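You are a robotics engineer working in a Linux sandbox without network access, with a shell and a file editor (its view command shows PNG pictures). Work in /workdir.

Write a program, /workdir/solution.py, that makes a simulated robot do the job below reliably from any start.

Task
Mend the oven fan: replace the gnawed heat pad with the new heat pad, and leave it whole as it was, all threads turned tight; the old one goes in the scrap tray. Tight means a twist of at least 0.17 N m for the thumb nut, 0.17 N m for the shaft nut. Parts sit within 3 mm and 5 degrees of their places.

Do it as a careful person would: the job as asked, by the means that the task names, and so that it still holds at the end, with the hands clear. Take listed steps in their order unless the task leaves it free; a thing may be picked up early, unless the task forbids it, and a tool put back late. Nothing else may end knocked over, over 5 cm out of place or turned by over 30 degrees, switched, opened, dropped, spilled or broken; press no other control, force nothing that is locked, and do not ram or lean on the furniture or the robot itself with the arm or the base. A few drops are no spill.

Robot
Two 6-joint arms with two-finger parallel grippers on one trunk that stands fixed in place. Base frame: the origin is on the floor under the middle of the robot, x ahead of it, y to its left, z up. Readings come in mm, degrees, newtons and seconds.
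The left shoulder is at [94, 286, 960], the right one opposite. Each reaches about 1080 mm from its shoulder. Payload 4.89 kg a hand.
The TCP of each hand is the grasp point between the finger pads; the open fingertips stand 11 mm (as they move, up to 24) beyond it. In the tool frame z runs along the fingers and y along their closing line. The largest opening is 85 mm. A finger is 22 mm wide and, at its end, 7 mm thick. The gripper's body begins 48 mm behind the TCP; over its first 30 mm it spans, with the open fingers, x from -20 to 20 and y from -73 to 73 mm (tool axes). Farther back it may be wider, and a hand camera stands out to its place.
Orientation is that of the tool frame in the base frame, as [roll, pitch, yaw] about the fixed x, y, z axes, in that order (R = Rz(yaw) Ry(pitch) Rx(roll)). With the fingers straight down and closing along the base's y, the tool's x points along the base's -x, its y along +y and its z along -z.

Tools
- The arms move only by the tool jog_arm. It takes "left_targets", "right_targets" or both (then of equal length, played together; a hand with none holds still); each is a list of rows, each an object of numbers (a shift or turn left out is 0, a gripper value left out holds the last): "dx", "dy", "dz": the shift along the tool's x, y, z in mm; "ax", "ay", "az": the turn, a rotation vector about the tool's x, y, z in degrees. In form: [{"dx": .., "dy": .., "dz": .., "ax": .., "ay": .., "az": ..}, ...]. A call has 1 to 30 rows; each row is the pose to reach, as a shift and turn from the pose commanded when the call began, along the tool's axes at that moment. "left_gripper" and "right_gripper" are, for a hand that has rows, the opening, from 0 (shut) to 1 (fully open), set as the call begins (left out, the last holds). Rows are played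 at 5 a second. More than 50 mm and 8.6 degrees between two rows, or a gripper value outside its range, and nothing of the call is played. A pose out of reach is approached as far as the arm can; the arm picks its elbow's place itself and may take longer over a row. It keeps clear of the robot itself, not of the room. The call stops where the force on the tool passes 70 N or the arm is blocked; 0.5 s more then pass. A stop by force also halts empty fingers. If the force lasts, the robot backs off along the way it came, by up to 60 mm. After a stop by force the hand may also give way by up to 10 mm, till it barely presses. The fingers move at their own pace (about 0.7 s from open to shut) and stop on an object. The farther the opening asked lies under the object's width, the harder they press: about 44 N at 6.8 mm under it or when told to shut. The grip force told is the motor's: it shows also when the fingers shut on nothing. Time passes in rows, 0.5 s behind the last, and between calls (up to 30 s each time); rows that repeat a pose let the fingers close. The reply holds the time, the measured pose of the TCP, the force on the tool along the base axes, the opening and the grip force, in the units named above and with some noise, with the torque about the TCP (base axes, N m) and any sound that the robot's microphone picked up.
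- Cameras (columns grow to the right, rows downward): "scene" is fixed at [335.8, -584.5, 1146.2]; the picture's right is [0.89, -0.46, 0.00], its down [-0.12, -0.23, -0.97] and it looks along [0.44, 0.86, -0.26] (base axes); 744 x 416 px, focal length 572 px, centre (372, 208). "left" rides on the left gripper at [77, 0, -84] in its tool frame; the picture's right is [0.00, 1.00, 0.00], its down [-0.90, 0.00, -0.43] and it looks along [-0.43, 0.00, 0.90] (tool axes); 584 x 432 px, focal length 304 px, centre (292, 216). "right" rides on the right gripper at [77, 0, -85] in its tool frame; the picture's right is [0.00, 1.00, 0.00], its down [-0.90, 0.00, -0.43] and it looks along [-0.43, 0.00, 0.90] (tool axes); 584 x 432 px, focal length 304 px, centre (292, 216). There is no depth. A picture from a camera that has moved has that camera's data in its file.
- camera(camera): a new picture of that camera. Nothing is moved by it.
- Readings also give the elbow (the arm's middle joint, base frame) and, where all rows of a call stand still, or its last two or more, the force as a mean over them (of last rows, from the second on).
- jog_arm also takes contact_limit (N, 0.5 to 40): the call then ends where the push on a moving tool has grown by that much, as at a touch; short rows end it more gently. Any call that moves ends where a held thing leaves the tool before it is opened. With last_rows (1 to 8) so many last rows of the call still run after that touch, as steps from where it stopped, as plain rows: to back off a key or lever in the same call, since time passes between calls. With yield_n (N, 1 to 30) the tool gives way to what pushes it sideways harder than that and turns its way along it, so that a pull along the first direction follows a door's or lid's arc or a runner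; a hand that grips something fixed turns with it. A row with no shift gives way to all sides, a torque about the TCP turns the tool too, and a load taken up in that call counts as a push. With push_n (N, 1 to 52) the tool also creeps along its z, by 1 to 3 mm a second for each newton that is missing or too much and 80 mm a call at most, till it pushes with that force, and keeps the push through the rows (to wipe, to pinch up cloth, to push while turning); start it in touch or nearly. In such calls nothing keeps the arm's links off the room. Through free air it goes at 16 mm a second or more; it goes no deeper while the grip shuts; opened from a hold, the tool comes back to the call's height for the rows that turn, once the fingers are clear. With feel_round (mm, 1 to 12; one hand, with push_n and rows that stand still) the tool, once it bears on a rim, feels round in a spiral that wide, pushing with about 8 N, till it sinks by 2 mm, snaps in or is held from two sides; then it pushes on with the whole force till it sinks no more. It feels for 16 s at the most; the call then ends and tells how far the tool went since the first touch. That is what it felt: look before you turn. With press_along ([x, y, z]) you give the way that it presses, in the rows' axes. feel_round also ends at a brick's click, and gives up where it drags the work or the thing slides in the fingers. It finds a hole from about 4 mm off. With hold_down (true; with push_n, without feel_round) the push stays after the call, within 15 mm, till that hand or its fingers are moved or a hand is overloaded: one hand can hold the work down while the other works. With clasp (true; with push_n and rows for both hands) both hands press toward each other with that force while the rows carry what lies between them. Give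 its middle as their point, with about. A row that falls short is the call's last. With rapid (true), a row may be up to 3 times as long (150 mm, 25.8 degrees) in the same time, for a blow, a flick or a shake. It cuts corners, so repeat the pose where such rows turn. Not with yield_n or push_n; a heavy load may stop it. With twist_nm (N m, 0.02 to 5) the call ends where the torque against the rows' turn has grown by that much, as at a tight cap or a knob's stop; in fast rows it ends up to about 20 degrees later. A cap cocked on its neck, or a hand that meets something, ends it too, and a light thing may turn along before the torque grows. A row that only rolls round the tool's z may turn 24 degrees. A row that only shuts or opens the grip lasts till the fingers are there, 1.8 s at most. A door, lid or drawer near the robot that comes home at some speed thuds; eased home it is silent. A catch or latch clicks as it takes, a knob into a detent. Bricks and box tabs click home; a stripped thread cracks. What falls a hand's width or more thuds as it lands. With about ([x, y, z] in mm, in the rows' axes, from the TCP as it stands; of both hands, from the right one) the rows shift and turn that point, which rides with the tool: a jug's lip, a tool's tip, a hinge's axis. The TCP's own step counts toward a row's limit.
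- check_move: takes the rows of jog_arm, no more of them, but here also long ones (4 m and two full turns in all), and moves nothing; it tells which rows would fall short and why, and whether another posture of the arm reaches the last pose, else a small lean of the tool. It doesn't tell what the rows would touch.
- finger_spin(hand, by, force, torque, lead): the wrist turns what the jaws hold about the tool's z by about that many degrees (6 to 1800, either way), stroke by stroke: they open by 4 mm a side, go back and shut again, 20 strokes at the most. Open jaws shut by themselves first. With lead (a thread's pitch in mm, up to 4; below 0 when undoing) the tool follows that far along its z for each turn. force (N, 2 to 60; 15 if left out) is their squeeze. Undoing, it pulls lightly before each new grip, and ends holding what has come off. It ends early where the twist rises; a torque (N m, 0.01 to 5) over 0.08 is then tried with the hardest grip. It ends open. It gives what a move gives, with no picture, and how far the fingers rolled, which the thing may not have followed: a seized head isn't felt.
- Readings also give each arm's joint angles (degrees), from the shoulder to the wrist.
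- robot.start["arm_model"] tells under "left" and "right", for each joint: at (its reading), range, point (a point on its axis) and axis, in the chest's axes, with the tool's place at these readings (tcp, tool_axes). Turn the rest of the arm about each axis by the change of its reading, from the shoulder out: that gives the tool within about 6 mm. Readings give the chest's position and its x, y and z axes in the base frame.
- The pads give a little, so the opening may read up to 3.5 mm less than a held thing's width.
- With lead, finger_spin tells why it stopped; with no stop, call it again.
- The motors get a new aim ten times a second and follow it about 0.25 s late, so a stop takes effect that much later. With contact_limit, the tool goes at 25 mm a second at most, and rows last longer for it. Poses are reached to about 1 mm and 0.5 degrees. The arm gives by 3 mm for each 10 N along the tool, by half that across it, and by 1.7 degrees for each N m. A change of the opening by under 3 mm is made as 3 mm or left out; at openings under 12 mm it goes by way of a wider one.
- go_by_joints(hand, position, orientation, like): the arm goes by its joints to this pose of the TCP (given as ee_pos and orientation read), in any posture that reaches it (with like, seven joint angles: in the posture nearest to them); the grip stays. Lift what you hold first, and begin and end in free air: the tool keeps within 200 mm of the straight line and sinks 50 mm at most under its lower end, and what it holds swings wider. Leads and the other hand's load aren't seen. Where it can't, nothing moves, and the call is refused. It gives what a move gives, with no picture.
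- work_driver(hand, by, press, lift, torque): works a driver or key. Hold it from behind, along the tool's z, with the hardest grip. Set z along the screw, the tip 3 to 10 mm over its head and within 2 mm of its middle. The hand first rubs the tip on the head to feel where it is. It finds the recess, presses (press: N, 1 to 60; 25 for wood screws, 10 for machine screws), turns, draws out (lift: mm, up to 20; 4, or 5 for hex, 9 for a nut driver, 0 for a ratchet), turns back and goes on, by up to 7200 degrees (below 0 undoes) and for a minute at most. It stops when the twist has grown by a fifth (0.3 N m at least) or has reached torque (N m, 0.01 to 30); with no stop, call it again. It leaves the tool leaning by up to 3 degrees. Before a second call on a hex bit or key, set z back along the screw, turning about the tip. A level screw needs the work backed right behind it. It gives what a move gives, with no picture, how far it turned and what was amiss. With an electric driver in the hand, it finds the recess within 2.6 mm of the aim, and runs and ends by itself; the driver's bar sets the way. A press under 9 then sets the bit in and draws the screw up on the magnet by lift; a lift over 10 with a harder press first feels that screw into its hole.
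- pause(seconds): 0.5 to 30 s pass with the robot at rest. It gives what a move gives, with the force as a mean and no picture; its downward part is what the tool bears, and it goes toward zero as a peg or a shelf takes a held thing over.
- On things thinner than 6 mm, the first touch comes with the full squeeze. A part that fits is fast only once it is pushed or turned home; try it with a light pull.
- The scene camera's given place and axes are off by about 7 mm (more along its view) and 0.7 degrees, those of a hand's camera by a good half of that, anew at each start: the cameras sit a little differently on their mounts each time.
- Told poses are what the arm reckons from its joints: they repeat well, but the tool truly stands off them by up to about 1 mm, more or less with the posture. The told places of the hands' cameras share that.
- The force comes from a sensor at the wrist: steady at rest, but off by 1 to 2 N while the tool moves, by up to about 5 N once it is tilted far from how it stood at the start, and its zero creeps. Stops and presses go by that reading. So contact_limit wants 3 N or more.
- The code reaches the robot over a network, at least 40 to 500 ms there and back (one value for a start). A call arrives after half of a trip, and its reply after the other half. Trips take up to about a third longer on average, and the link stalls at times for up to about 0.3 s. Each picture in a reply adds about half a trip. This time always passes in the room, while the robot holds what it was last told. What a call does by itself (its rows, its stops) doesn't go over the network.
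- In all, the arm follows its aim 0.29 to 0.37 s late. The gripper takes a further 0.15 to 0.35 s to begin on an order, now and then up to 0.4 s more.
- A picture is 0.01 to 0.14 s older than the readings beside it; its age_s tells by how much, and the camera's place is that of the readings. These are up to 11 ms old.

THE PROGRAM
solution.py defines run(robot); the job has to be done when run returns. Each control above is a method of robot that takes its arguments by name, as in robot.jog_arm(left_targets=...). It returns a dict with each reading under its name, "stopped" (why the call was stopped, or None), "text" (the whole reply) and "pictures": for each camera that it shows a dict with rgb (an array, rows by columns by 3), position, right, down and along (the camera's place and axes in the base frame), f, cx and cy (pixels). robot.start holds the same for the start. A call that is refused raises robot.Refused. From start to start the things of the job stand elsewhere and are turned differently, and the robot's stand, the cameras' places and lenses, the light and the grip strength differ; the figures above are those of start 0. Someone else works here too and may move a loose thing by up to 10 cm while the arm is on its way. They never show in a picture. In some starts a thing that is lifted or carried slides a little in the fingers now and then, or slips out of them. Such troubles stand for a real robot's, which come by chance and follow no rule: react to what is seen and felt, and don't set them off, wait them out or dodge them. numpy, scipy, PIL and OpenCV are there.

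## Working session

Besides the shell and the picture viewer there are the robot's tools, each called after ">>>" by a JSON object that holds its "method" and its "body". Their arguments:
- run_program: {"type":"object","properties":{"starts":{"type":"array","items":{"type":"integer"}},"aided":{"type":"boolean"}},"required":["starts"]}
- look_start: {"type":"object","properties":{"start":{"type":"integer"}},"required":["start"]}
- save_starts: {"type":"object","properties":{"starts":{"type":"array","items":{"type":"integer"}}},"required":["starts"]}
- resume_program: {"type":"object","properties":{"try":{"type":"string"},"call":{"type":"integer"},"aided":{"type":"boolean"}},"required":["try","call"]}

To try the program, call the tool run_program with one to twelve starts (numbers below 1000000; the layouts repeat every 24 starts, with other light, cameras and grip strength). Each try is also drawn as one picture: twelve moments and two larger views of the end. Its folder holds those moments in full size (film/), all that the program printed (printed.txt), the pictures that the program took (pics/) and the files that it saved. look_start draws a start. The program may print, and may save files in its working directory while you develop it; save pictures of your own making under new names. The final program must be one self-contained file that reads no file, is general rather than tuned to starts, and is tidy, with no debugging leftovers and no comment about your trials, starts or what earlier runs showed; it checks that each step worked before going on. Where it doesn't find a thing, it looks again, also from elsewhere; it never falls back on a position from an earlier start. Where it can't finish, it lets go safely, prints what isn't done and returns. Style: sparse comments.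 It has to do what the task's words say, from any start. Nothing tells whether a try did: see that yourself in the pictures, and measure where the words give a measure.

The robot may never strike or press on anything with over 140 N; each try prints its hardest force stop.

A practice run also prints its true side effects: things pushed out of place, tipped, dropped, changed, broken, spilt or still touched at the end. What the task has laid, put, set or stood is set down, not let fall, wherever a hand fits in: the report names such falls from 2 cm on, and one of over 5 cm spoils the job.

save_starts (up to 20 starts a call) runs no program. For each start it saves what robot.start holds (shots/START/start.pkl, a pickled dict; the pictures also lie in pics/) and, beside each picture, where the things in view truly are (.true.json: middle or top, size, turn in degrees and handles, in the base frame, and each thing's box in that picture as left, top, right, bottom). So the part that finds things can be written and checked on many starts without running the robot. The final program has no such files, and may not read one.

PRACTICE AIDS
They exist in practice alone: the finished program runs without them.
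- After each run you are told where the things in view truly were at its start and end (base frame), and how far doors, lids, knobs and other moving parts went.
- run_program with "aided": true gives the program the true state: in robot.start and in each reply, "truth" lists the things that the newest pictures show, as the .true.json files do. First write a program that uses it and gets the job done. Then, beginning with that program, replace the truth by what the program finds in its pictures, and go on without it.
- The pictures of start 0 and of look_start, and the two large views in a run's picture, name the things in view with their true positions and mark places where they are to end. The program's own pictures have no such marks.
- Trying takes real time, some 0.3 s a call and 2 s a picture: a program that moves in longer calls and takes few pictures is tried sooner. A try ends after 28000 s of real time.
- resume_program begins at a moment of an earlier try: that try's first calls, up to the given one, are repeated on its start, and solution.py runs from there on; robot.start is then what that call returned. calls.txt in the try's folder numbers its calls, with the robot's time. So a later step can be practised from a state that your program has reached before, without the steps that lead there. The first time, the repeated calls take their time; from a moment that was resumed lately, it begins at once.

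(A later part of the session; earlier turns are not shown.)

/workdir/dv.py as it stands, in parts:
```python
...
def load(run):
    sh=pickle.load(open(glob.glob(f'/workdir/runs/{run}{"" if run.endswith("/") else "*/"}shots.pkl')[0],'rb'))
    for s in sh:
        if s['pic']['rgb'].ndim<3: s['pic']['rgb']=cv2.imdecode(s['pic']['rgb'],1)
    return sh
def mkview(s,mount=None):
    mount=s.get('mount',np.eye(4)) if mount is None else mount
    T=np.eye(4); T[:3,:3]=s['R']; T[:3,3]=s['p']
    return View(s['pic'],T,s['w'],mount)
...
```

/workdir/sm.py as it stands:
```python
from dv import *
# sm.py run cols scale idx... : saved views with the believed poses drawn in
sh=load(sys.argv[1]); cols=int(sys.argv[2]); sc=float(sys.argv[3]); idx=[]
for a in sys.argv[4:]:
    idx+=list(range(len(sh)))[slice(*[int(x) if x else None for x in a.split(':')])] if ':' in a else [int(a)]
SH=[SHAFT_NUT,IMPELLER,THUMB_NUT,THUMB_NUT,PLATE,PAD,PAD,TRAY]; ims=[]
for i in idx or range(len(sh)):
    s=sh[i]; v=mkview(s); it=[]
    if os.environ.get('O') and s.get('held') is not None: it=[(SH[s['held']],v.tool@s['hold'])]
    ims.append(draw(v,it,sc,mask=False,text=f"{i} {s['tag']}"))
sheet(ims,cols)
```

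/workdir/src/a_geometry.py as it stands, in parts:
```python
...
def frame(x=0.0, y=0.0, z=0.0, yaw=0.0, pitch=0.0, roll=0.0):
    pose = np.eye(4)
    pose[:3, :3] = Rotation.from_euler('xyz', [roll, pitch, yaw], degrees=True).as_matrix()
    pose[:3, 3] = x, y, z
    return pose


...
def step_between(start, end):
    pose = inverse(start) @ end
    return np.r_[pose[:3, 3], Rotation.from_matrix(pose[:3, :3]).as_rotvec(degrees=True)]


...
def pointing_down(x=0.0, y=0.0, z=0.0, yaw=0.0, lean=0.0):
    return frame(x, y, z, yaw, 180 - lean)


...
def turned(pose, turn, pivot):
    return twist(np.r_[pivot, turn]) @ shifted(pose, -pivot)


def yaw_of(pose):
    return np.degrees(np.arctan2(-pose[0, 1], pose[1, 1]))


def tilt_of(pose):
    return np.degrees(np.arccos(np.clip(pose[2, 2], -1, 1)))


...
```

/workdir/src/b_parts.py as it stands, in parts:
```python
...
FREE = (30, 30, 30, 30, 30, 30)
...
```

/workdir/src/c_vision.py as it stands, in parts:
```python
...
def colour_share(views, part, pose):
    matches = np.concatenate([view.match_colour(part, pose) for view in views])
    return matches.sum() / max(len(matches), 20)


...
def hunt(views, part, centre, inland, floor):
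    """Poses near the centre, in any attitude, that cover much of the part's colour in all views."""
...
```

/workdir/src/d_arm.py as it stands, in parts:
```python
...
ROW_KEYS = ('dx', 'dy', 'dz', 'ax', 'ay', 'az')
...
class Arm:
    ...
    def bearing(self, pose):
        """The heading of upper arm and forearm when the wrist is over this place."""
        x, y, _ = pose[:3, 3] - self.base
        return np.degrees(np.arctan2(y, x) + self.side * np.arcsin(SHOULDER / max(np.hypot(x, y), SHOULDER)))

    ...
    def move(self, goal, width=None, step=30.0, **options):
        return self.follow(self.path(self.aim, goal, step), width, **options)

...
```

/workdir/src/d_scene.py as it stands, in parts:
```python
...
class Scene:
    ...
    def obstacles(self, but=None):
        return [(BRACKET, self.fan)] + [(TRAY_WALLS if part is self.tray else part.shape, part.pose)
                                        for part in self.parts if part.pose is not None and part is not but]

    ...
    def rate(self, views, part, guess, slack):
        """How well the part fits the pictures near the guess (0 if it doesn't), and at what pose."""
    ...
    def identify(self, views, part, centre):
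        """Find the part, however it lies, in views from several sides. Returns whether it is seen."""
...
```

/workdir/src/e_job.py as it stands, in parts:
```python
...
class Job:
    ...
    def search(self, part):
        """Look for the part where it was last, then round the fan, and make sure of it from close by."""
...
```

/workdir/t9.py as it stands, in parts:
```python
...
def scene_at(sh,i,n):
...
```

```bash
cd /workdir; grep -E "#(37[4-9]|38[0-7]) " runs/025_start51/moves.txt | cut -c1-620; echo; grep -E "#(16[0-5]) " runs/025_start62/moves.txt | cut -c1-700; grep -n -E "^ *(162|163)\b" runs/025_start62/calls.txt | cut -c1-300; python sm.py 025_start62 4 0.8 41:45; grep -E "#1[5-8][0-9] " runs/025_start51/moves.txt | cut -c1-220
```

```text
  795.5 #375 jog_arm n=5 [  0.  -0. -20.  -0.   0.   0.] {'contact_limit': 15} [964.2, -188.4, 788.8] [-176.0, -0.4, -76.3] [0.4, -0.3, -1.5] [0.05, 0.06, 0.0] 24.7 
  800.3 #376 jog_arm n=19 [-111.05    3.15  -91.59    4.18    1.5    57.65] {} [929.0, -82.2, 878.9] [-173.4, 3.5, -133.9] [0.6, -0.3, -0.4] [0.05, 0.07, 0.01] 24.7 
  802.9 #378 jog_arm n=12 [ 1.54  2.5  21.74  0.04 -0.08  0.08] {'contact_limit': 5} [928.8, -82.4, 868.2] [-173.3, 4.0, -133.9] [-0.1, 0.5, 0.4] [-0.08, 0.08, -0.02] 24.7 stopped in row 9 (right hand): the force on the tool changed by as much as was asked; the commanded pose now lies on the row's line, as far along as the tool got
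  821.0 #379 jog_arm n=2 [0. 0. 0. 0. 0. 0.] {'push_n': 8, 'feel_round': 4, 'press_along': [np.float64(0.06975647374412529), np.float64(0.11638653304760989), np.float64(0.9907513357527925)]} [929.0, -84.2, 859.5] [-175.4, 4.6, -131.4] [9.2, -2.2, 7.3] [0.16, 0.19, -0.01] 23.6 right hand out of reach, approached as far as the arm can: row 2 (row 2: the arm is stretched; short by 0.0 mm and 0.0 degrees) | the right tool went since the first touch: [0.4, -0.7, -1.7]
  823.2 #380 jog_arm n=1 [0. 0. 0. 0. 0. 0.] {'right_gripper': 0.3764705882352941} [929.0, -84.2, 859.5] [-175.5, 4.7, -131.4] [0.1, 1.0, 0.6] [-0.14, 0.03, -0.03] 32.3 
  824.2 #381 jog_arm n=1 [-0.98 -1.67 -2.56 -0.81 -0.68  0.33] {} [928.0, -82.6, 857.3] [-176.0, 4.7, -131.4] [0.5, 0.4, 0.3] [-0.07, 0.09, -0.02] 32.3 
  826.9 #382 jog_arm n=10 [   0.     -0.      0.      0.      0.   -114.68] {} [927.5, -82.7, 858.1] [-177.2, -5.8, -17.4] [0.9, 0.1, 0.9] [-0.02, 0.15, -0.02] 32.3 
  828.5 #383 jog_arm n=1 [0. 0. 0. 0. 0. 0.] {'right_gripper': 0.1411764705882353} [927.3, -83.3, 857.6] [-177.4, -5.8, -17.4] [-0.6, -2.6, 1.3] [-0.07, -0.01, -0.02] 25.1 
  829.5 #384 jog_arm n=1 [0. 0. 1. 0. 0. 0.] {} [927.3, -83.3, 857.6] [-177.4, -5.8, -17.4] [-3.0, -3.4, 3.0] [-0.03, 0.02, -0.01] 25.1 
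  830.5 #385 jog_arm n=11 [  0.     0.     0.68   0.     0.   246.  ] {'twist_nm': 0.1} [928.2, -83.0, 857.5] [-176.9, -5.1, -26.1] [0.2, -0.6, -0.6] [-0.03, 0.08, 0.0] 25.1 stopped in row 3 (right hand): the torque grew by the amount asked; the commanded pose is now the measured one
  831.8 #386 jog_arm n=1 [0. 0. 0. 0. 0. 0.] {'right_gripper': 0.3764705882352941} [927.9, -80.6, 858.9] [-177.4, -5.2, -24.7] [5.7, 8.0, 0.3] [-0.22, 0.2, -0.04] 30.4 

  379.8 #161 jog_arm n=4 [  0.  -0. -20.  -0.   0.   0.] {'contact_limit': 15} [897.7, 520.5, 785.9] [179.7, 29.9, -161.2] [-1.6, -1.9, 0.0] [0.25, -0.25, 0.18] 23.7 
  388.1 #162 jog_arm n=30 [  75.14  -74.28 -174.74  -47.26   55.42  119.27] {} [890.3, 513.6, 930.1] [-179.5, -71.0, 77.8] [-1.5, -6.3, -0.9] [0.42, -0.21, 0.03] 23.7 left hand out of reach, approached as far as the arm can: row 24 (row 24: the arm would meet the robot's body; short by 10.0 mm and 1.0 degrees)
  390.1 #163 jog_arm n=6 [-28.75   5.54  18.25  -3.39 -14.28 -33.32] {} [897.3, 520.1, 896.4] [135.2, -42.9, 125.6] [-1.9, -5.0, -0.6] [0.45, -0.27, 0.08] 23.7 
  396.2 #164 jog_arm n=17 [-112.06 -231.34 -183.38   -0.07   13.27   35.4 ] {} [693.9, 301.1, 796.0] [-179.7, -70.9, 74.3] [-1.7, -6.5, -0.7] [0.4, -0.23, 0.07] 23.7 
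162:162 388.1 s jog_arm
163:163 390.1 s jog_arm
  324.3 #150 jog_arm n=1 [0. 0. 0. 0. 0. 0.] {'right_gripper': 0.3764705882352941} [960.2, -189.3, 770.9] [-176.9, -5.3, -17.2] [1.1, -0.2, 0.3] [0.03, 0.15, 0.01] 32.3 
  325.9 #151 jog_arm n=4 [  0.  -0. -60.   0.   0.  -0.] {} [953.4, -191.9, 830.8] [-176.9, -5.3, -17.2] [1.1, 0.3, 0.8] [-0.04, 0.16, -0.01] 32.3 
  331.6 #153 jog_arm n=22 [-59.64  -6.31 -69.4   -5.37   2.06 161.36] {'right_gripper': 0.4} [891.9, -170.1, 894.2] [179.3, 2.2, -178.4] [1.0, 0.3, -0.1] [-0.04, 0.15, 0.0] 35.3 
  334.8 #154 jog_arm n=12 [32.76 12.48 12.6   1.97  1.33 84.5 ] {'right_gripper': 0.4} [858.5, -158.4, 880.9] [-179.9, 0.0, 97.1] [0.6, 0.5, 0.2] [-0.06, 0.1, 0.01] 35.3 
  337.3 #155 jog_arm n=9 [ 0.17  0.23 26.05 -0.03  0.    0.03] {'contact_limit': 5} [859.1, -157.8, 854.6] [-180.0, -0.1, 97.2] [0.3, 0.0, -0.1] [-0.02, 0.06, 0.01] 35.3 
  338.9 #156 jog_arm n=1 [0. 0. 0. 0. 0. 0.] {'right_gripper': 0.1411764705882353} [858.0, -158.0, 854.6] [-179.7, -0.1, 97.2] [-3.2, -0.6, 0.6] [-0.02, 0.02, 0.05] 24.7 
  341.9 #157 jog_arm n=11 [   0.      0.     -0.67    0.      0.   -242.  ] {} [857.7, -157.5, 855.1] [-180.0, 0.2, -20.6] [-4.6, 0.6, 0.8] [0.0, 0.14, -0.03] 23.2 
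  343.4 #158 jog_arm n=1 [0. 0. 0. 0. 0. 0.] {'right_gripper': 0.3764705882352941} [857.7, -157.5, 855.1] [180.0, 0.2, -20.4] [1.0, 0.0, 0.4] [0.01, 0.17, 0.0] 32.3 
  347.4 #159 jog_arm n=16 [ -0.85   0.14  -0.04   0.     0.   242.07] {} [858.0, -158.1, 855.2] [179.9, 0.1, 97.2] [0.2, -0.3, -0.1] [0.05, 0.03, 0.01] 32.3 
  348.8 #160 jog_arm n=1 [0. 0. 0. 0. 0. 0.] {'right_gripper': 0.1411764705882353} [858.0, -158.1, 855.3] [179.8, 0.1, 97.2] [0.7, -0.3, 0.4] [0.04, 0.07, 0.01] 24.7 
  351.7 #161 jog_arm n=11 [   0.      0.     -0.67    0.      0.   -242.  ] {} [857.5, -157.4, 856.1] [179.9, 0.1, -20.8] [-1.1, 1.4, 0.0] [0.08, 0.08, -0.02] 24.7 
  353.1 #162 jog_arm n=1 [0. 0. 0. 0. 0. 0.] {'right_gripper': 0.3764705882352941} [858.0, -158.2, 856.1] [179.9, 0.2, -20.7] [0.9, -0.2, 0.0] [0.03, 0.13, 0.01] 31.5 
  357.0 #163 jog_arm n=16 [ -0.48   0.06   0.     0.     0.   241.98] {} [857.8, -157.8, 856.1] [179.7, 0.0, 97.3] [0.6, -0.3, 1.0] [0.04, 0.09, 0.01] 31.5 
  358.6 #164 jog_arm n=1 [0. 0. 0. 0. 0. 0.] {'right_gripper': 0.1411764705882353} [857.8, -157.7, 856.1] [179.7, 0.0, 97.3] [0.9, -0.3, 1.2] [0.04, 0.11, -0.01] 24.3 
  361.6 #165 jog_arm n=11 [   0.      0.     -0.67    0.      0.   -242.  ] {} [857.7, -157.5, 856.4] [-179.9, -0.1, -20.7] [1.1, 0.1, 0.1] [-0.13, 0.18, 0.01] 24.3 
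  362.9 #166 jog_arm n=1 [0. 0. 0. 0. 0. 0.] {'right_gripper': 0.3764705882352941} [857.7, -157.5, 856.4] [-179.9, -0.1, -20.7] [0.7, 0.0, 0.0] [-0.02, 0.11, 0.03] 32.3 
  366.9 #167 jog_arm n=16 [ -0.06   0.04  -0.     0.     0.   241.99] {} [857.1, -157.8, 856.5] [179.8, 0.1, 97.2] [0.9, -0.6, 0.2] [0.08, 0.14, 0.01] 32.3 
  368.4 #168 jog_arm n=1 [0. 0. 0. 0. 0. 0.] {'right_gripper': 0.1411764705882353} [857.7, -157.7, 856.8] [179.7, 0.1, 97.3] [3.8, 0.3, 0.4] [0.01, 0.13, 0.02] 23.9 
  371.4 #169 jog_arm n=11 [   0.      0.     -0.67    0.      0.   -242.  ] {} [857.7, -157.3, 857.5] [180.0, -0.2, -20.8] [1.3, 0.4, 1.1] [-0.08, 0.12, -0.01] 23.2 
  372.7 #170 jog_arm n=1 [0. 0. 0. 0. 0. 0.] {'right_gripper': 0.3764705882352941} [857.7, -157.3, 857.5] [180.0, -0.2, -20.8] [0.9, 0.2, 0.8] [-0.04, 0.13, 0.01] 32.3 
  376.7 #171 jog_arm n=16 [ -0.07  -0.1    0.     0.     0.   242.  ] {} [857.3, -157.5, 857.3] [179.9, 0.0, 97.3] [1.3, -0.3, 0.2] [0.03, 0.19, 0.01] 32.3 
  378.1 #172 jog_arm n=1 [0. 0. 0. 0. 0. 0.] {'right_gripper': 0.1411764705882353} [857.8, -157.4, 857.4] [179.8, 0.0, 97.3] [3.7, 0.0, 0.5] [0.04, 0.11, 0.02] 24.7 
  381.0 #173 jog_arm n=11 [   0.      0.     -0.67    0.      0.   -242.  ] {} [858.1, -157.4, 858.1] [179.9, -0.1, -21.0] [1.4, 0.0, 0.3] [0.0, 0.12, -0.01] 24.7 
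  383.1 #174 jog_arm n=1 [0. 0. 0. 0. 0. 0.] {'right_gripper': 0.3764705882352941} [858.1, -157.4, 858.1] [-180.0, -0.1, -21.0] [0.9, 0.0, -0.2] [-0.01, 0.15, 0.01] 31.5 
  387.0 #175 jog_arm n=16 [  0.22  -0.07  -0.     0.     0.   241.99] {} [857.6, -157.7, 858.0] [180.0, -0.1, 97.3] [0.3, 0.2, 0.6] [-0.04, 0.06, 0.02] 31.5 
  388.4 #176 jog_arm n=1 [0. 0. 0. 0. 0. 0.] {'right_gripper': 0.1411764705882353} [858.1, -157.6, 858.2] [179.9, -0.1, 97.3] [3.0, 0.5, 1.3] [-0.01, 0.05, 0.02] 24.3 
  391.3 #177 jog_arm n=11 [   0.      0.     -0.67    0.      0.   -242.  ] {} [857.9, -157.5, 859.0] [180.0, -0.2, -20.9] [0.0, -0.5, 0.6] [0.05, 0.02, -0.02] 24.3 
  393.4 #178 jog_arm n=1 [0. 0. 0. 0. 0. 0.] {'right_gripper': 0.3764705882352941} [857.9, -157.5, 858.9] [180.0, -0.2, -20.9] [0.2, -0.3, 0.6] [0.05, 0.05, 0.0] 32.3 
  397.3 #179 jog_arm n=16 [ -0.     0.07  -0.     0.     0.   242.  ] {} [857.7, -157.5, 858.8] [179.9, 0.1, 97.3] [0.0, -0.1, 0.4] [-0.01, 0.02, 0.01] 32.3 
  398.9 #180 jog_arm n=1 [0. 0. 0. 0. 0. 0.] {'right_gripper': 0.1411764705882353} [858.0, -157.5, 859.0] [179.9, 0.1, 97.4] [1.5, 0.1, 0.4] [-0.02, 0.01, 0.03] 23.9 
  401.9 #181 jog_arm n=11 [   0.      0.     -0.67    0.      0.   -242.  ] {} [857.8, -157.6, 859.8] [179.9, 0.0, -21.0] [1.0, -0.3, 0.0] [0.0, 0.13, -0.02] 23.2 
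  403.3 #182 jog_arm n=3 [-0. -0. -3.  0.  0. -0.] {} [857.8, -157.6, 859.8] [180.0, 0.0, -20.9] [0.9, -0.1, -8.0] [0.03, 0.12, 0.02] 23.2 
  404.3 #183 jog_arm n=1 [ 0.  0.  3.  0.  0. -0.] {} [857.8, -157.6, 859.8] [180.0, 0.0, -20.9] [-0.2, -0.5, -0.2] [0.04, 0.17, 0.02] 23.2 
  405.6 #184 jog_arm n=1 [0. 0. 0. 0. 0. 0.] {'right_gripper': 0.3764705882352941} [857.8, -157.6, 859.8] [180.0, 0.0, -20.9] [1.2, -0.2, -0.2] [0.02, 0.17, 0.01] 32.3 
  409.6 #185 jog_arm n=16 [ -0.04   0.11  -0.     0.     0.   242.  ] {} [857.4, -157.8, 859.8] [179.9, 0.0, 97.2] [0.1, -0.2, 0.6] [0.01, 0.01, 0.01] 32.3 
  410.9 #186 jog_arm n=1 [0. 0. 0. 0. 0. 0.] {'right_gripper': 0.1411764705882353} [857.8, -157.8, 860.0] [179.8, 0.0, 97.2] [1.9, 0.3, 1.3] [0.02, -0.03, 0.02] 24.7 
  413.9 #187 jog_arm n=11 [   0.      0.     -0.67    0.      0.   -242.  ] {} [857.7, -157.2, 860.7] [179.9, -0.1, -20.9] [0.6, 0.5, 0.5] [-0.04, 0.02, -0.02] 24.7 
  415.3 #188 jog_arm n=3 [-0. -0. -3.  0. -0.  0.] {} [857.7, -157.2, 860.7] [179.9, -0.1, -20.9] [0.5, 0.5, -7.5] [-0.05, 0.05, 0.02] 24.7 
  416.2 #189 jog_arm n=1 [0. 0. 3. 0. 0. 0.] {} [857.7, -157.2, 860.7] [179.9, -0.1, -20.9] [-0.6, 0.1, 0.5] [-0.07, 0.1, 0.02] 24.7 
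```

View /workdir/m.png

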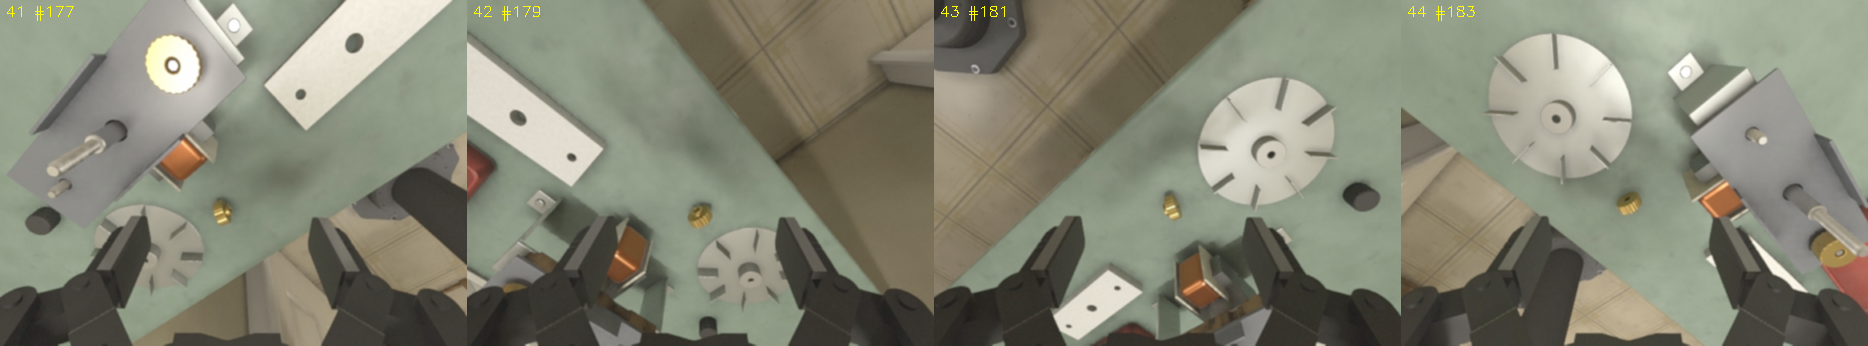

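```bash
cd /workdir; grep -E "#(9[6-9]|1[0-4][0-9]) " runs/025_start51/moves.txt | sed -E "s/'right_gripper': (0\.[0-9]{2})[0-9]*/g\1/" | cut -c1-230 | head -44
cat > t18.py <<'EOF'
from t9 import *
run,name,off,i,n=sys.argv[1],sys.argv[2],float(sys.argv[3]),int(sys.argv[4]),int(sys.argv[5])
sh=load(run+'/'); sc=scene_at(sh,i,n)
part=[p for p in sc.parts if p.name==name and p.offset==off][0]
views=[mkview(sh[i+k]) for k in range(n)]; at=part.pose
def f(x): return f"<{x[0,3]:.1f} {x[1,3]:.1f} {x[2,3]:.1f} y{yaw_of(x):.0f} t{tilt_of(x):.0f}>"
print(f(at))
for v in views: v.screens=sc.obstacles(part)
print([f(g) for g in hunt(views,part,at,sc.inland,sc.bench)])
r,p=sc.rate(views,part,at,FREE); print(r,f(p),colour_share(views,part,p),[colour_share([v],part,p) for v in views])
print(sc.identify(views,part,at),sorted([(round(r,2),f(p)) for r,p in sc.found],reverse=True)[:4])
EOF
python t18.py 025_start62 'thumb nut' 52 41 4
```

```text
  207.8 #96 jog_arm n=22 [-32.1  -29.73  15.    -0.21  -9.08 158.82] {'right_gripper': 0.4} [925.2, -88.1, 911.8] [173.6, 0.7, 112.2] [0.8, -0.9, 0.1] [0.14, 0.09, 0.01] 34.6 
  209.1 #97 jog_arm n=3 [ 2.28  0.34 29.75 -0.06 -0.11 15.22] {'right_gripper': 0.4} [927.7, -84.9, 881.4] [173.5, -0.5, 97.2] [1.1, 0.3, 0.6] [-0.04, 0.16, 0.01] 34.6 
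  211.7 #98 jog_arm n=9 [-0.08  0.01 25.79  0.01  0.04  0.11] {'contact_limit': 5} [930.8, -84.8, 856.1] [173.8, -0.8, 96.9] [1.3, -0.6, 0.5] [0.09, 0.18, 0.02] 34.6 
  213.1 #99 jog_arm n=1 [0. 0. 0. 0. 0. 0.] {g0.14} [929.5, -85.1, 856.2] [174.0, -0.8, 97.0] [-1.3, -1.5, 1.0] [0.1, 0.3, 0.06] 25.1 
  216.0 #100 jog_arm n=11 [   0.      0.     -0.68    0.      0.   -246.  ] {} [929.0, -84.3, 857.6] [-176.9, -5.3, -17.2] [-2.9, -0.6, 2.3] [-0.08, 0.21, -0.01] 23.2 
  218.0 #101 jog_arm n=1 [0. 0. 0. 0. 0. 0.] {g0.37} [929.0, -84.3, 857.7] [-177.0, -5.4, -16.9] [0.0, -0.8, 0.0] [0.12, -0.01, 0.02] 32.3 
  221.9 #102 jog_arm n=16 [ -0.85  -0.09  -0.02   0.     0.   246.02] {} [930.1, -84.7, 856.5] [173.5, -0.8, 96.9] [0.7, -0.4, 0.5] [0.04, 0.1, 0.02] 32.3 
  223.3 #103 jog_arm n=1 [0. 0. 0. 0. 0. 0.] {g0.14} [929.3, -84.8, 856.6] [173.6, -0.8, 96.9] [-1.8, -1.8, 0.6] [-0.01, 0.18, 0.03] 25.5 
  226.3 #104 jog_arm n=11 [   0.      0.     -0.68    0.      0.   -246.  ] {} [928.6, -84.2, 857.9] [-176.9, -5.4, -17.0] [-2.9, -1.5, 2.7] [-0.11, 0.24, -0.01] 23.2 
  227.8 #105 jog_arm n=1 [0. 0. 0. 0. 0. 0.] {g0.37} [928.6, -84.2, 857.9] [-176.9, -5.4, -16.7] [0.5, -0.1, 0.7] [0.01, 0.06, 0.01] 32.3 
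  231.8 #106 jog_arm n=16 [ -0.6    0.07  -0.07   0.     0.   245.97] {} [928.8, -83.7, 857.6] [173.8, -0.7, 97.1] [1.4, -0.3, 1.4] [0.04, 0.22, 0.01] 32.3 
  233.6 #107 jog_arm n=1 [0. 0. 0. 0. 0. 0.] {g0.14} [929.4, -84.4, 857.3] [173.9, -0.7, 97.1] [0.5, -0.6, 0.7] [0.02, 0.19, -0.01] 25.5 
  236.5 #108 jog_arm n=11 [   0.      0.     -0.68    0.      0.   -246.  ] {} [928.3, -84.0, 858.3] [-177.1, -5.5, -17.2] [2.0, 1.6, 0.7] [-0.22, 0.14, -0.01] 23.2 
  237.9 #109 jog_arm n=1 [0. 0. 0. 0. 0. 0.] {g0.37} [929.7, -84.2, 858.2] [-176.7, -5.8, -17.1] [0.8, -0.3, 0.1] [0.05, 0.1, 0.0] 32.3 
  241.9 #110 jog_arm n=16 [ -0.41  -0.06  -0.04   0.     0.   245.98] {} [929.1, -84.5, 858.1] [173.5, -1.0, 96.8] [0.7, -0.1, -0.5] [0.01, 0.09, 0.02] 32.3 
  243.2 #111 jog_arm n=1 [0. 0. 0. 0. 0. 0.] {g0.14} [929.1, -84.5, 858.3] [173.5, -1.0, 96.8] [1.1, 0.0, 0.3] [0.04, 0.05, 0.01] 25.5 
  246.2 #112 jog_arm n=11 [   0.      0.     -0.68    0.      0.   -246.  ] {} [929.9, -84.7, 859.2] [-176.6, -5.6, -17.3] [3.6, -0.6, 1.7] [0.02, 0.04, -0.03] 23.2 
  247.6 #113 jog_arm n=1 [0. 0. 0. 0. 0. 0.] {g0.37} [928.8, -83.4, 859.1] [-176.6, -5.6, -17.2] [1.0, -0.2, 0.2] [0.01, 0.13, 0.0] 32.3 
  251.5 #114 jog_arm n=16 [  0.91   0.07   0.08   0.     0.   245.98] {} [929.6, -84.6, 859.0] [173.8, -0.8, 97.0] [0.0, 0.6, 0.7] [-0.09, 0.01, -0.02] 32.3 
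  253.1 #115 jog_arm n=1 [0. 0. 0. 0. 0. 0.] {g0.14} [929.3, -84.6, 858.9] [173.9, -0.8, 97.0] [-1.6, 0.3, 0.8] [-0.11, 0.07, -0.03] 25.5 
  256.0 #116 jog_arm n=11 [   0.      0.     -0.68    0.      0.   -246.  ] {} [929.8, -84.6, 860.1] [-176.6, -5.4, -17.3] [1.1, -0.5, 0.2] [0.04, 0.13, -0.02] 23.2 
  257.6 #117 jog_arm n=1 [0. 0. 0. 0. 0. 0.] {g0.37} [929.8, -84.6, 860.0] [-176.6, -5.4, -17.2] [0.7, 0.1, -0.1] [-0.02, 0.09, 0.0] 32.3 
  261.6 #118 jog_arm n=16 [  0.33  -0.03   0.03   0.     0.   246.03] {} [930.0, -84.4, 858.7] [173.4, -0.8, 97.0] [1.3, -0.1, 0.6] [0.03, 0.18, -0.01] 32.3 
  262.9 #119 jog_arm n=1 [0. 0. 0. 0. 0. 0.] {g0.14} [929.3, -84.5, 859.2] [173.5, -0.7, 97.0] [-1.3, -0.6, 0.6] [-0.02, 0.22, 0.0] 25.5 
  265.9 #120 jog_arm n=11 [   0.      0.     -0.68    0.      0.   -246.  ] {} [928.4, -84.4, 860.8] [-176.6, -5.1, -17.0] [-5.3, -1.3, 3.6] [0.08, 0.29, -0.02] 23.2 
  267.6 #121 jog_arm n=1 [0. 0. 0. 0. 0. 0.] {g0.37} [928.4, -84.4, 860.8] [-176.6, -5.1, -16.8] [1.5, -0.2, 0.6] [0.05, 0.22, 0.01] 32.3 
  271.6 #122 jog_arm n=16 [ -0.66   0.09  -0.07   0.     0.   246.01] {} [928.2, -84.3, 860.7] [173.6, -0.8, 96.7] [0.6, -0.4, -0.3] [0.06, 0.08, 0.01] 32.3 
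  273.0 #123 jog_arm n=1 [0. 0. 0. 0. 0. 0.] {g0.14} [928.9, -84.3, 860.9] [173.5, -0.8, 96.7] [1.1, 0.0, 3.0] [0.0, 0.05, 0.0] 25.5 
  275.9 #124 jog_arm n=11 [   0.      0.     -0.68    0.      0.   -246.  ] {} [929.6, -84.7, 860.9] [-176.5, -5.8, -17.2] [2.7, -2.4, -0.6] [0.07, 0.18, -0.03] 25.1 
  277.3 #125 jog_arm n=3 [ 0.29 -0.17 -2.98  0.    0.   -0.  ] {} [929.6, -84.6, 861.0] [-176.7, -5.8, -17.1] [4.4, -2.0, -4.9] [0.02, 0.16, -0.02] 25.1 
  278.2 #126 jog_arm n=1 [-0.29  0.17  2.98  0.    0.    0.  ] {} [929.6, -84.7, 860.9] [-176.6, -5.7, -17.2] [2.0, -0.7, -0.5] [0.02, 0.22, 0.02] 25.1 
  279.6 #127 jog_arm n=1 [0. 0. 0. 0. 0. 0.] {g0.37} [928.9, -83.6, 860.9] [-176.6, -5.7, -17.2] [1.0, 0.0, -0.5] [0.0, 0.12, 0.0] 31.9 
  283.6 #128 jog_arm n=16 [  0.51  -0.02   0.05   0.     0.   245.98] {} [929.4, -84.2, 861.2] [173.5, -0.6, 96.9] [0.5, 0.3, 0.9] [-0.05, 0.09, -0.01] 31.9 
  285.1 #129 jog_arm n=1 [0. 0. 0. 0. 0. 0.] {g0.14} [929.2, -84.3, 860.9] [173.5, -0.6, 96.9] [0.1, 0.3, 1.1] [-0.06, 0.07, 0.0] 23.6 
  288.1 #130 jog_arm n=11 [   0.      0.     -0.68    0.      0.   -246.  ] {} [929.4, -84.4, 861.6] [-176.6, -5.5, -17.2] [1.6, -0.1, 0.8] [0.11, 0.17, -0.02] 23.2 
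  289.5 #131 jog_arm n=3 [ 0.29 -0.17 -2.98 -0.   -0.   -0.  ] {} [929.5, -84.3, 861.7] [-176.8, -5.5, -17.2] [0.8, -0.4, -7.0] [0.03, 0.24, 0.03] 23.2 
  290.4 #132 jog_arm n=1 [-0.29  0.17  2.98 -0.   -0.   -0.  ] {} [929.5, -84.3, 861.7] [-176.9, -5.5, -17.2] [2.0, 0.2, 0.7] [-0.03, 0.3, -0.01] 23.2 
  291.8 #133 jog_arm n=1 [0. 0. 0. 0. 0. 0.] {g0.37} [929.5, -84.3, 861.7] [-176.9, -5.5, -17.2] [1.3, -0.3, 0.6] [0.04, 0.18, 0.01] 32.3 
  295.8 #134 jog_arm n=16 [  0.08  -0.17   0.01   0.     0.   246.01] {} [929.3, -84.3, 861.5] [173.5, -1.0, 97.2] [0.9, -0.1, 1.2] [0.02, 0.13, 0.0] 32.3 
  297.1 #135 jog_arm n=1 [0. 0. 0. 0. 0. 0.] {g0.14} [929.2, -84.3, 861.6] [173.5, -1.0, 97.2] [-0.3, -0.5, 1.1] [0.03, 0.13, 0.0] 25.5 
  300.1 #136 jog_arm n=11 [   0.      0.     -0.53    0.      0.   -246.  ] {} [929.6, -84.5, 862.5] [-176.7, -5.7, -17.2] [0.6, -0.7, 0.1] [0.22, -0.02, 0.0] 25.1 
  301.4 #137 jog_arm n=3 [ 0.29 -0.17 -2.98  0.    0.    0.  ] {} [929.6, -84.4, 862.6] [-176.8, -5.6, -17.2] [-0.7, -1.2, -5.4] [0.16, 0.04, 0.03] 25.1 
  302.4 #138 jog_arm n=1 [-0.29  0.17  2.98  0.    0.    0.  ] {} [929.6, -84.4, 862.6] [-176.8, -5.7, -17.2] [-0.8, -1.3, -0.5] [0.17, 0.04, 0.03] 25.1 
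  304.2 #139 jog_arm n=1 [0. 0. 0. 0. 0. 0.] {g0.37} [929.4, -84.3, 862.0] [-176.8, -5.7, -17.2] [0.6, -0.5, -0.7] [0.08, 0.07, 0.02] 31.9 
<697.5 318.1 751.8 y73 t90>
['<701.6 334.1 751.0 y-115 t90>']
0.8412684192524341 <697.5 318.0 750.0 y74 t89> 0.90397984 [np.float32(0.9600423), np.float32(0.98689777), np.float32(0.72547066), np.float32(0.94350857)]
False [(np.float64(0.54), '<698.3 326.2 759.5 y-41 t171>'), (np.float64(0.05), '<830.0 110.0 743.5 y-0 t0>'), (np.float64(0.05), '<827.5 135.0 743.5 y-0 t0>'), (np.float64(0.05), '<817.1 348.6 831.5 y90 t0>')]
```

```bash
cd /workdir; cat src/a_geometry.py src/b_parts.py src/c_vision.py src/d_arm.py > solution.py; cat >> solution.py <<'EOF'
import re
def run(robot):
    arm = Arm(robot, 'left')
    out = open('cone.txt', 'w')
    for P in ((780, 400, 1020),):
        for swing in (-150, -120, -90, -60, -30, 0, 30, 60, 90, 120, 150):
            top = pointing_down(*P); top = pointing_down(*P, arm.bearing(top) + swing)
            arm.move(top, 30, 40)
            line = []
            for az in range(0, 360, 30):
                axis = frame(yaw=arm.bearing(top) + az)[:3, 1] * -1
                poses = []
                for lean in range(4, 81, 4):
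                    p = turned(arm.aim, lean * axis, arm.aim[:3, 3]); p = p @ frame(yaw=arm.swing(p) - swing); poses.append(p)
                rows = [dict(zip(ROW_KEYS, map(float, step_between(arm.aim, p)))) for p in poses]
                t = robot.check_move(left_targets=rows)['text']
                print(swing, az, t.replace('\n', ' ')[:400], file=out, flush=True)
EOF
```

```text
(no output)
```

>>> {"method": "run_program", "body": {"starts": [62]}}

```text
start 62: the program ran to its end; ended at 48 s after 143 calls; force stops 0; side effects: none; picture: runs/026_start62/film.png
truly, at the start (base frame, mm): new heat pad middle [748.0, 146.0, 746.0], turned 94.0 degrees; clamp plate middle [818.0, 297.0, 831.0], turned -90.0 degrees; fan impeller middle [818.0, 297.0, 859.0], turned -90.0 degrees; thumb nut middle [818.0, 349.0, 833.0], turned -90.0 degrees; thumb nut middle [818.0, 245.0, 833.0], turned -90.0 degrees; shaft nut middle [818.0, 297.0, 877.0], turned -90.0 degrees; gnawed heat pad middle [818.0, 297.0, 816.0], turned -90.0 degrees; scrap tray top [871.0, 67.0, 744.0], turned -90.0 degrees
truly, at the end (base frame, mm): new heat pad middle [748.0, 146.0, 746.0], turned 94.0 degrees; clamp plate middle [818.0, 297.0, 831.0], turned -90.0 degrees; fan impeller middle [818.0, 297.0, 859.0], turned -90.0 degrees; thumb nut middle [818.0, 349.0, 833.0], turned -90.0 degrees; thumb nut middle [818.0, 245.0, 833.0], turned -90.0 degrees; shaft nut middle [818.0, 297.0, 877.0], turned -90.0 degrees; gnawed heat pad middle [818.0, 297.0, 816.0], turned -90.0 degrees; scrap tray top [871.0, 67.0, 744.0], turned -90.0 degrees; oven fan leaflet middle [1062.0, 201.0, 873.0], turned -92.0 degrees; scrap tray middle [871.0, 67.0, 752.0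], turned -90.0 degrees
```

```bash
cd /workdir; head -4 runs/026_start62/cone.txt | cut -c1-420; python - <<'EOF'
import re
T={}
for l in open('/workdir/runs/026_start62/cone.txt'):
    s,a,t=l.split(' ',2); m=re.search(r'row (\d+): ([^;)]*)',t)
    T.setdefault(int(s),[]).append(f"{int(m[1])*4:3d}{'B' if 'body' in m[2] else 'S' if 'stretch' in m[2] else '?'}" if m else '   .')
print('     ',*[f'{a:4d}' for a in range(0,360,30)])
for s in T: print(f'{s:5d}',*T[s])
EOF
```

```text
-150 0 every row is in reach
-150 30 every row is in reach
-150 60 every row is in reach
-150 90 every row is in reach
         0   30   60   90  120  150  180  210  240  270  300  330
 -150    .    .    .    .  56?  40?  36?  48?    .    .    .    .
 -120    .    .  72B    .  56?  40?  36?  48?    .    .    .    .
  -90    .    .  76B    .  56?  40?  36?  48?    .    .    .    .
  -60    .    .    .    .  56?  40?  36?  48?    .    .    .    .
  -30    .    .    .    .  56?  40?  36?  48?    .    .    .    .
    0    .    .    .    .  56?  40?  36?  48?    .    .    .    .
   30    .    .    .    .  56?  40?  36?  48?    .    .    .    .
   60    .    .  72B    .  56?  40?  36?  48?    .    .    .    .
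   90    .    .  76B    .  56?  40?  36?  48?    .    .    .    .
  120    .    .    .    .  56?  40?  36?  48?    .    .    .    .
  150    .    .    .    .  56?  40?  36?  48?    .    .    .    .
```

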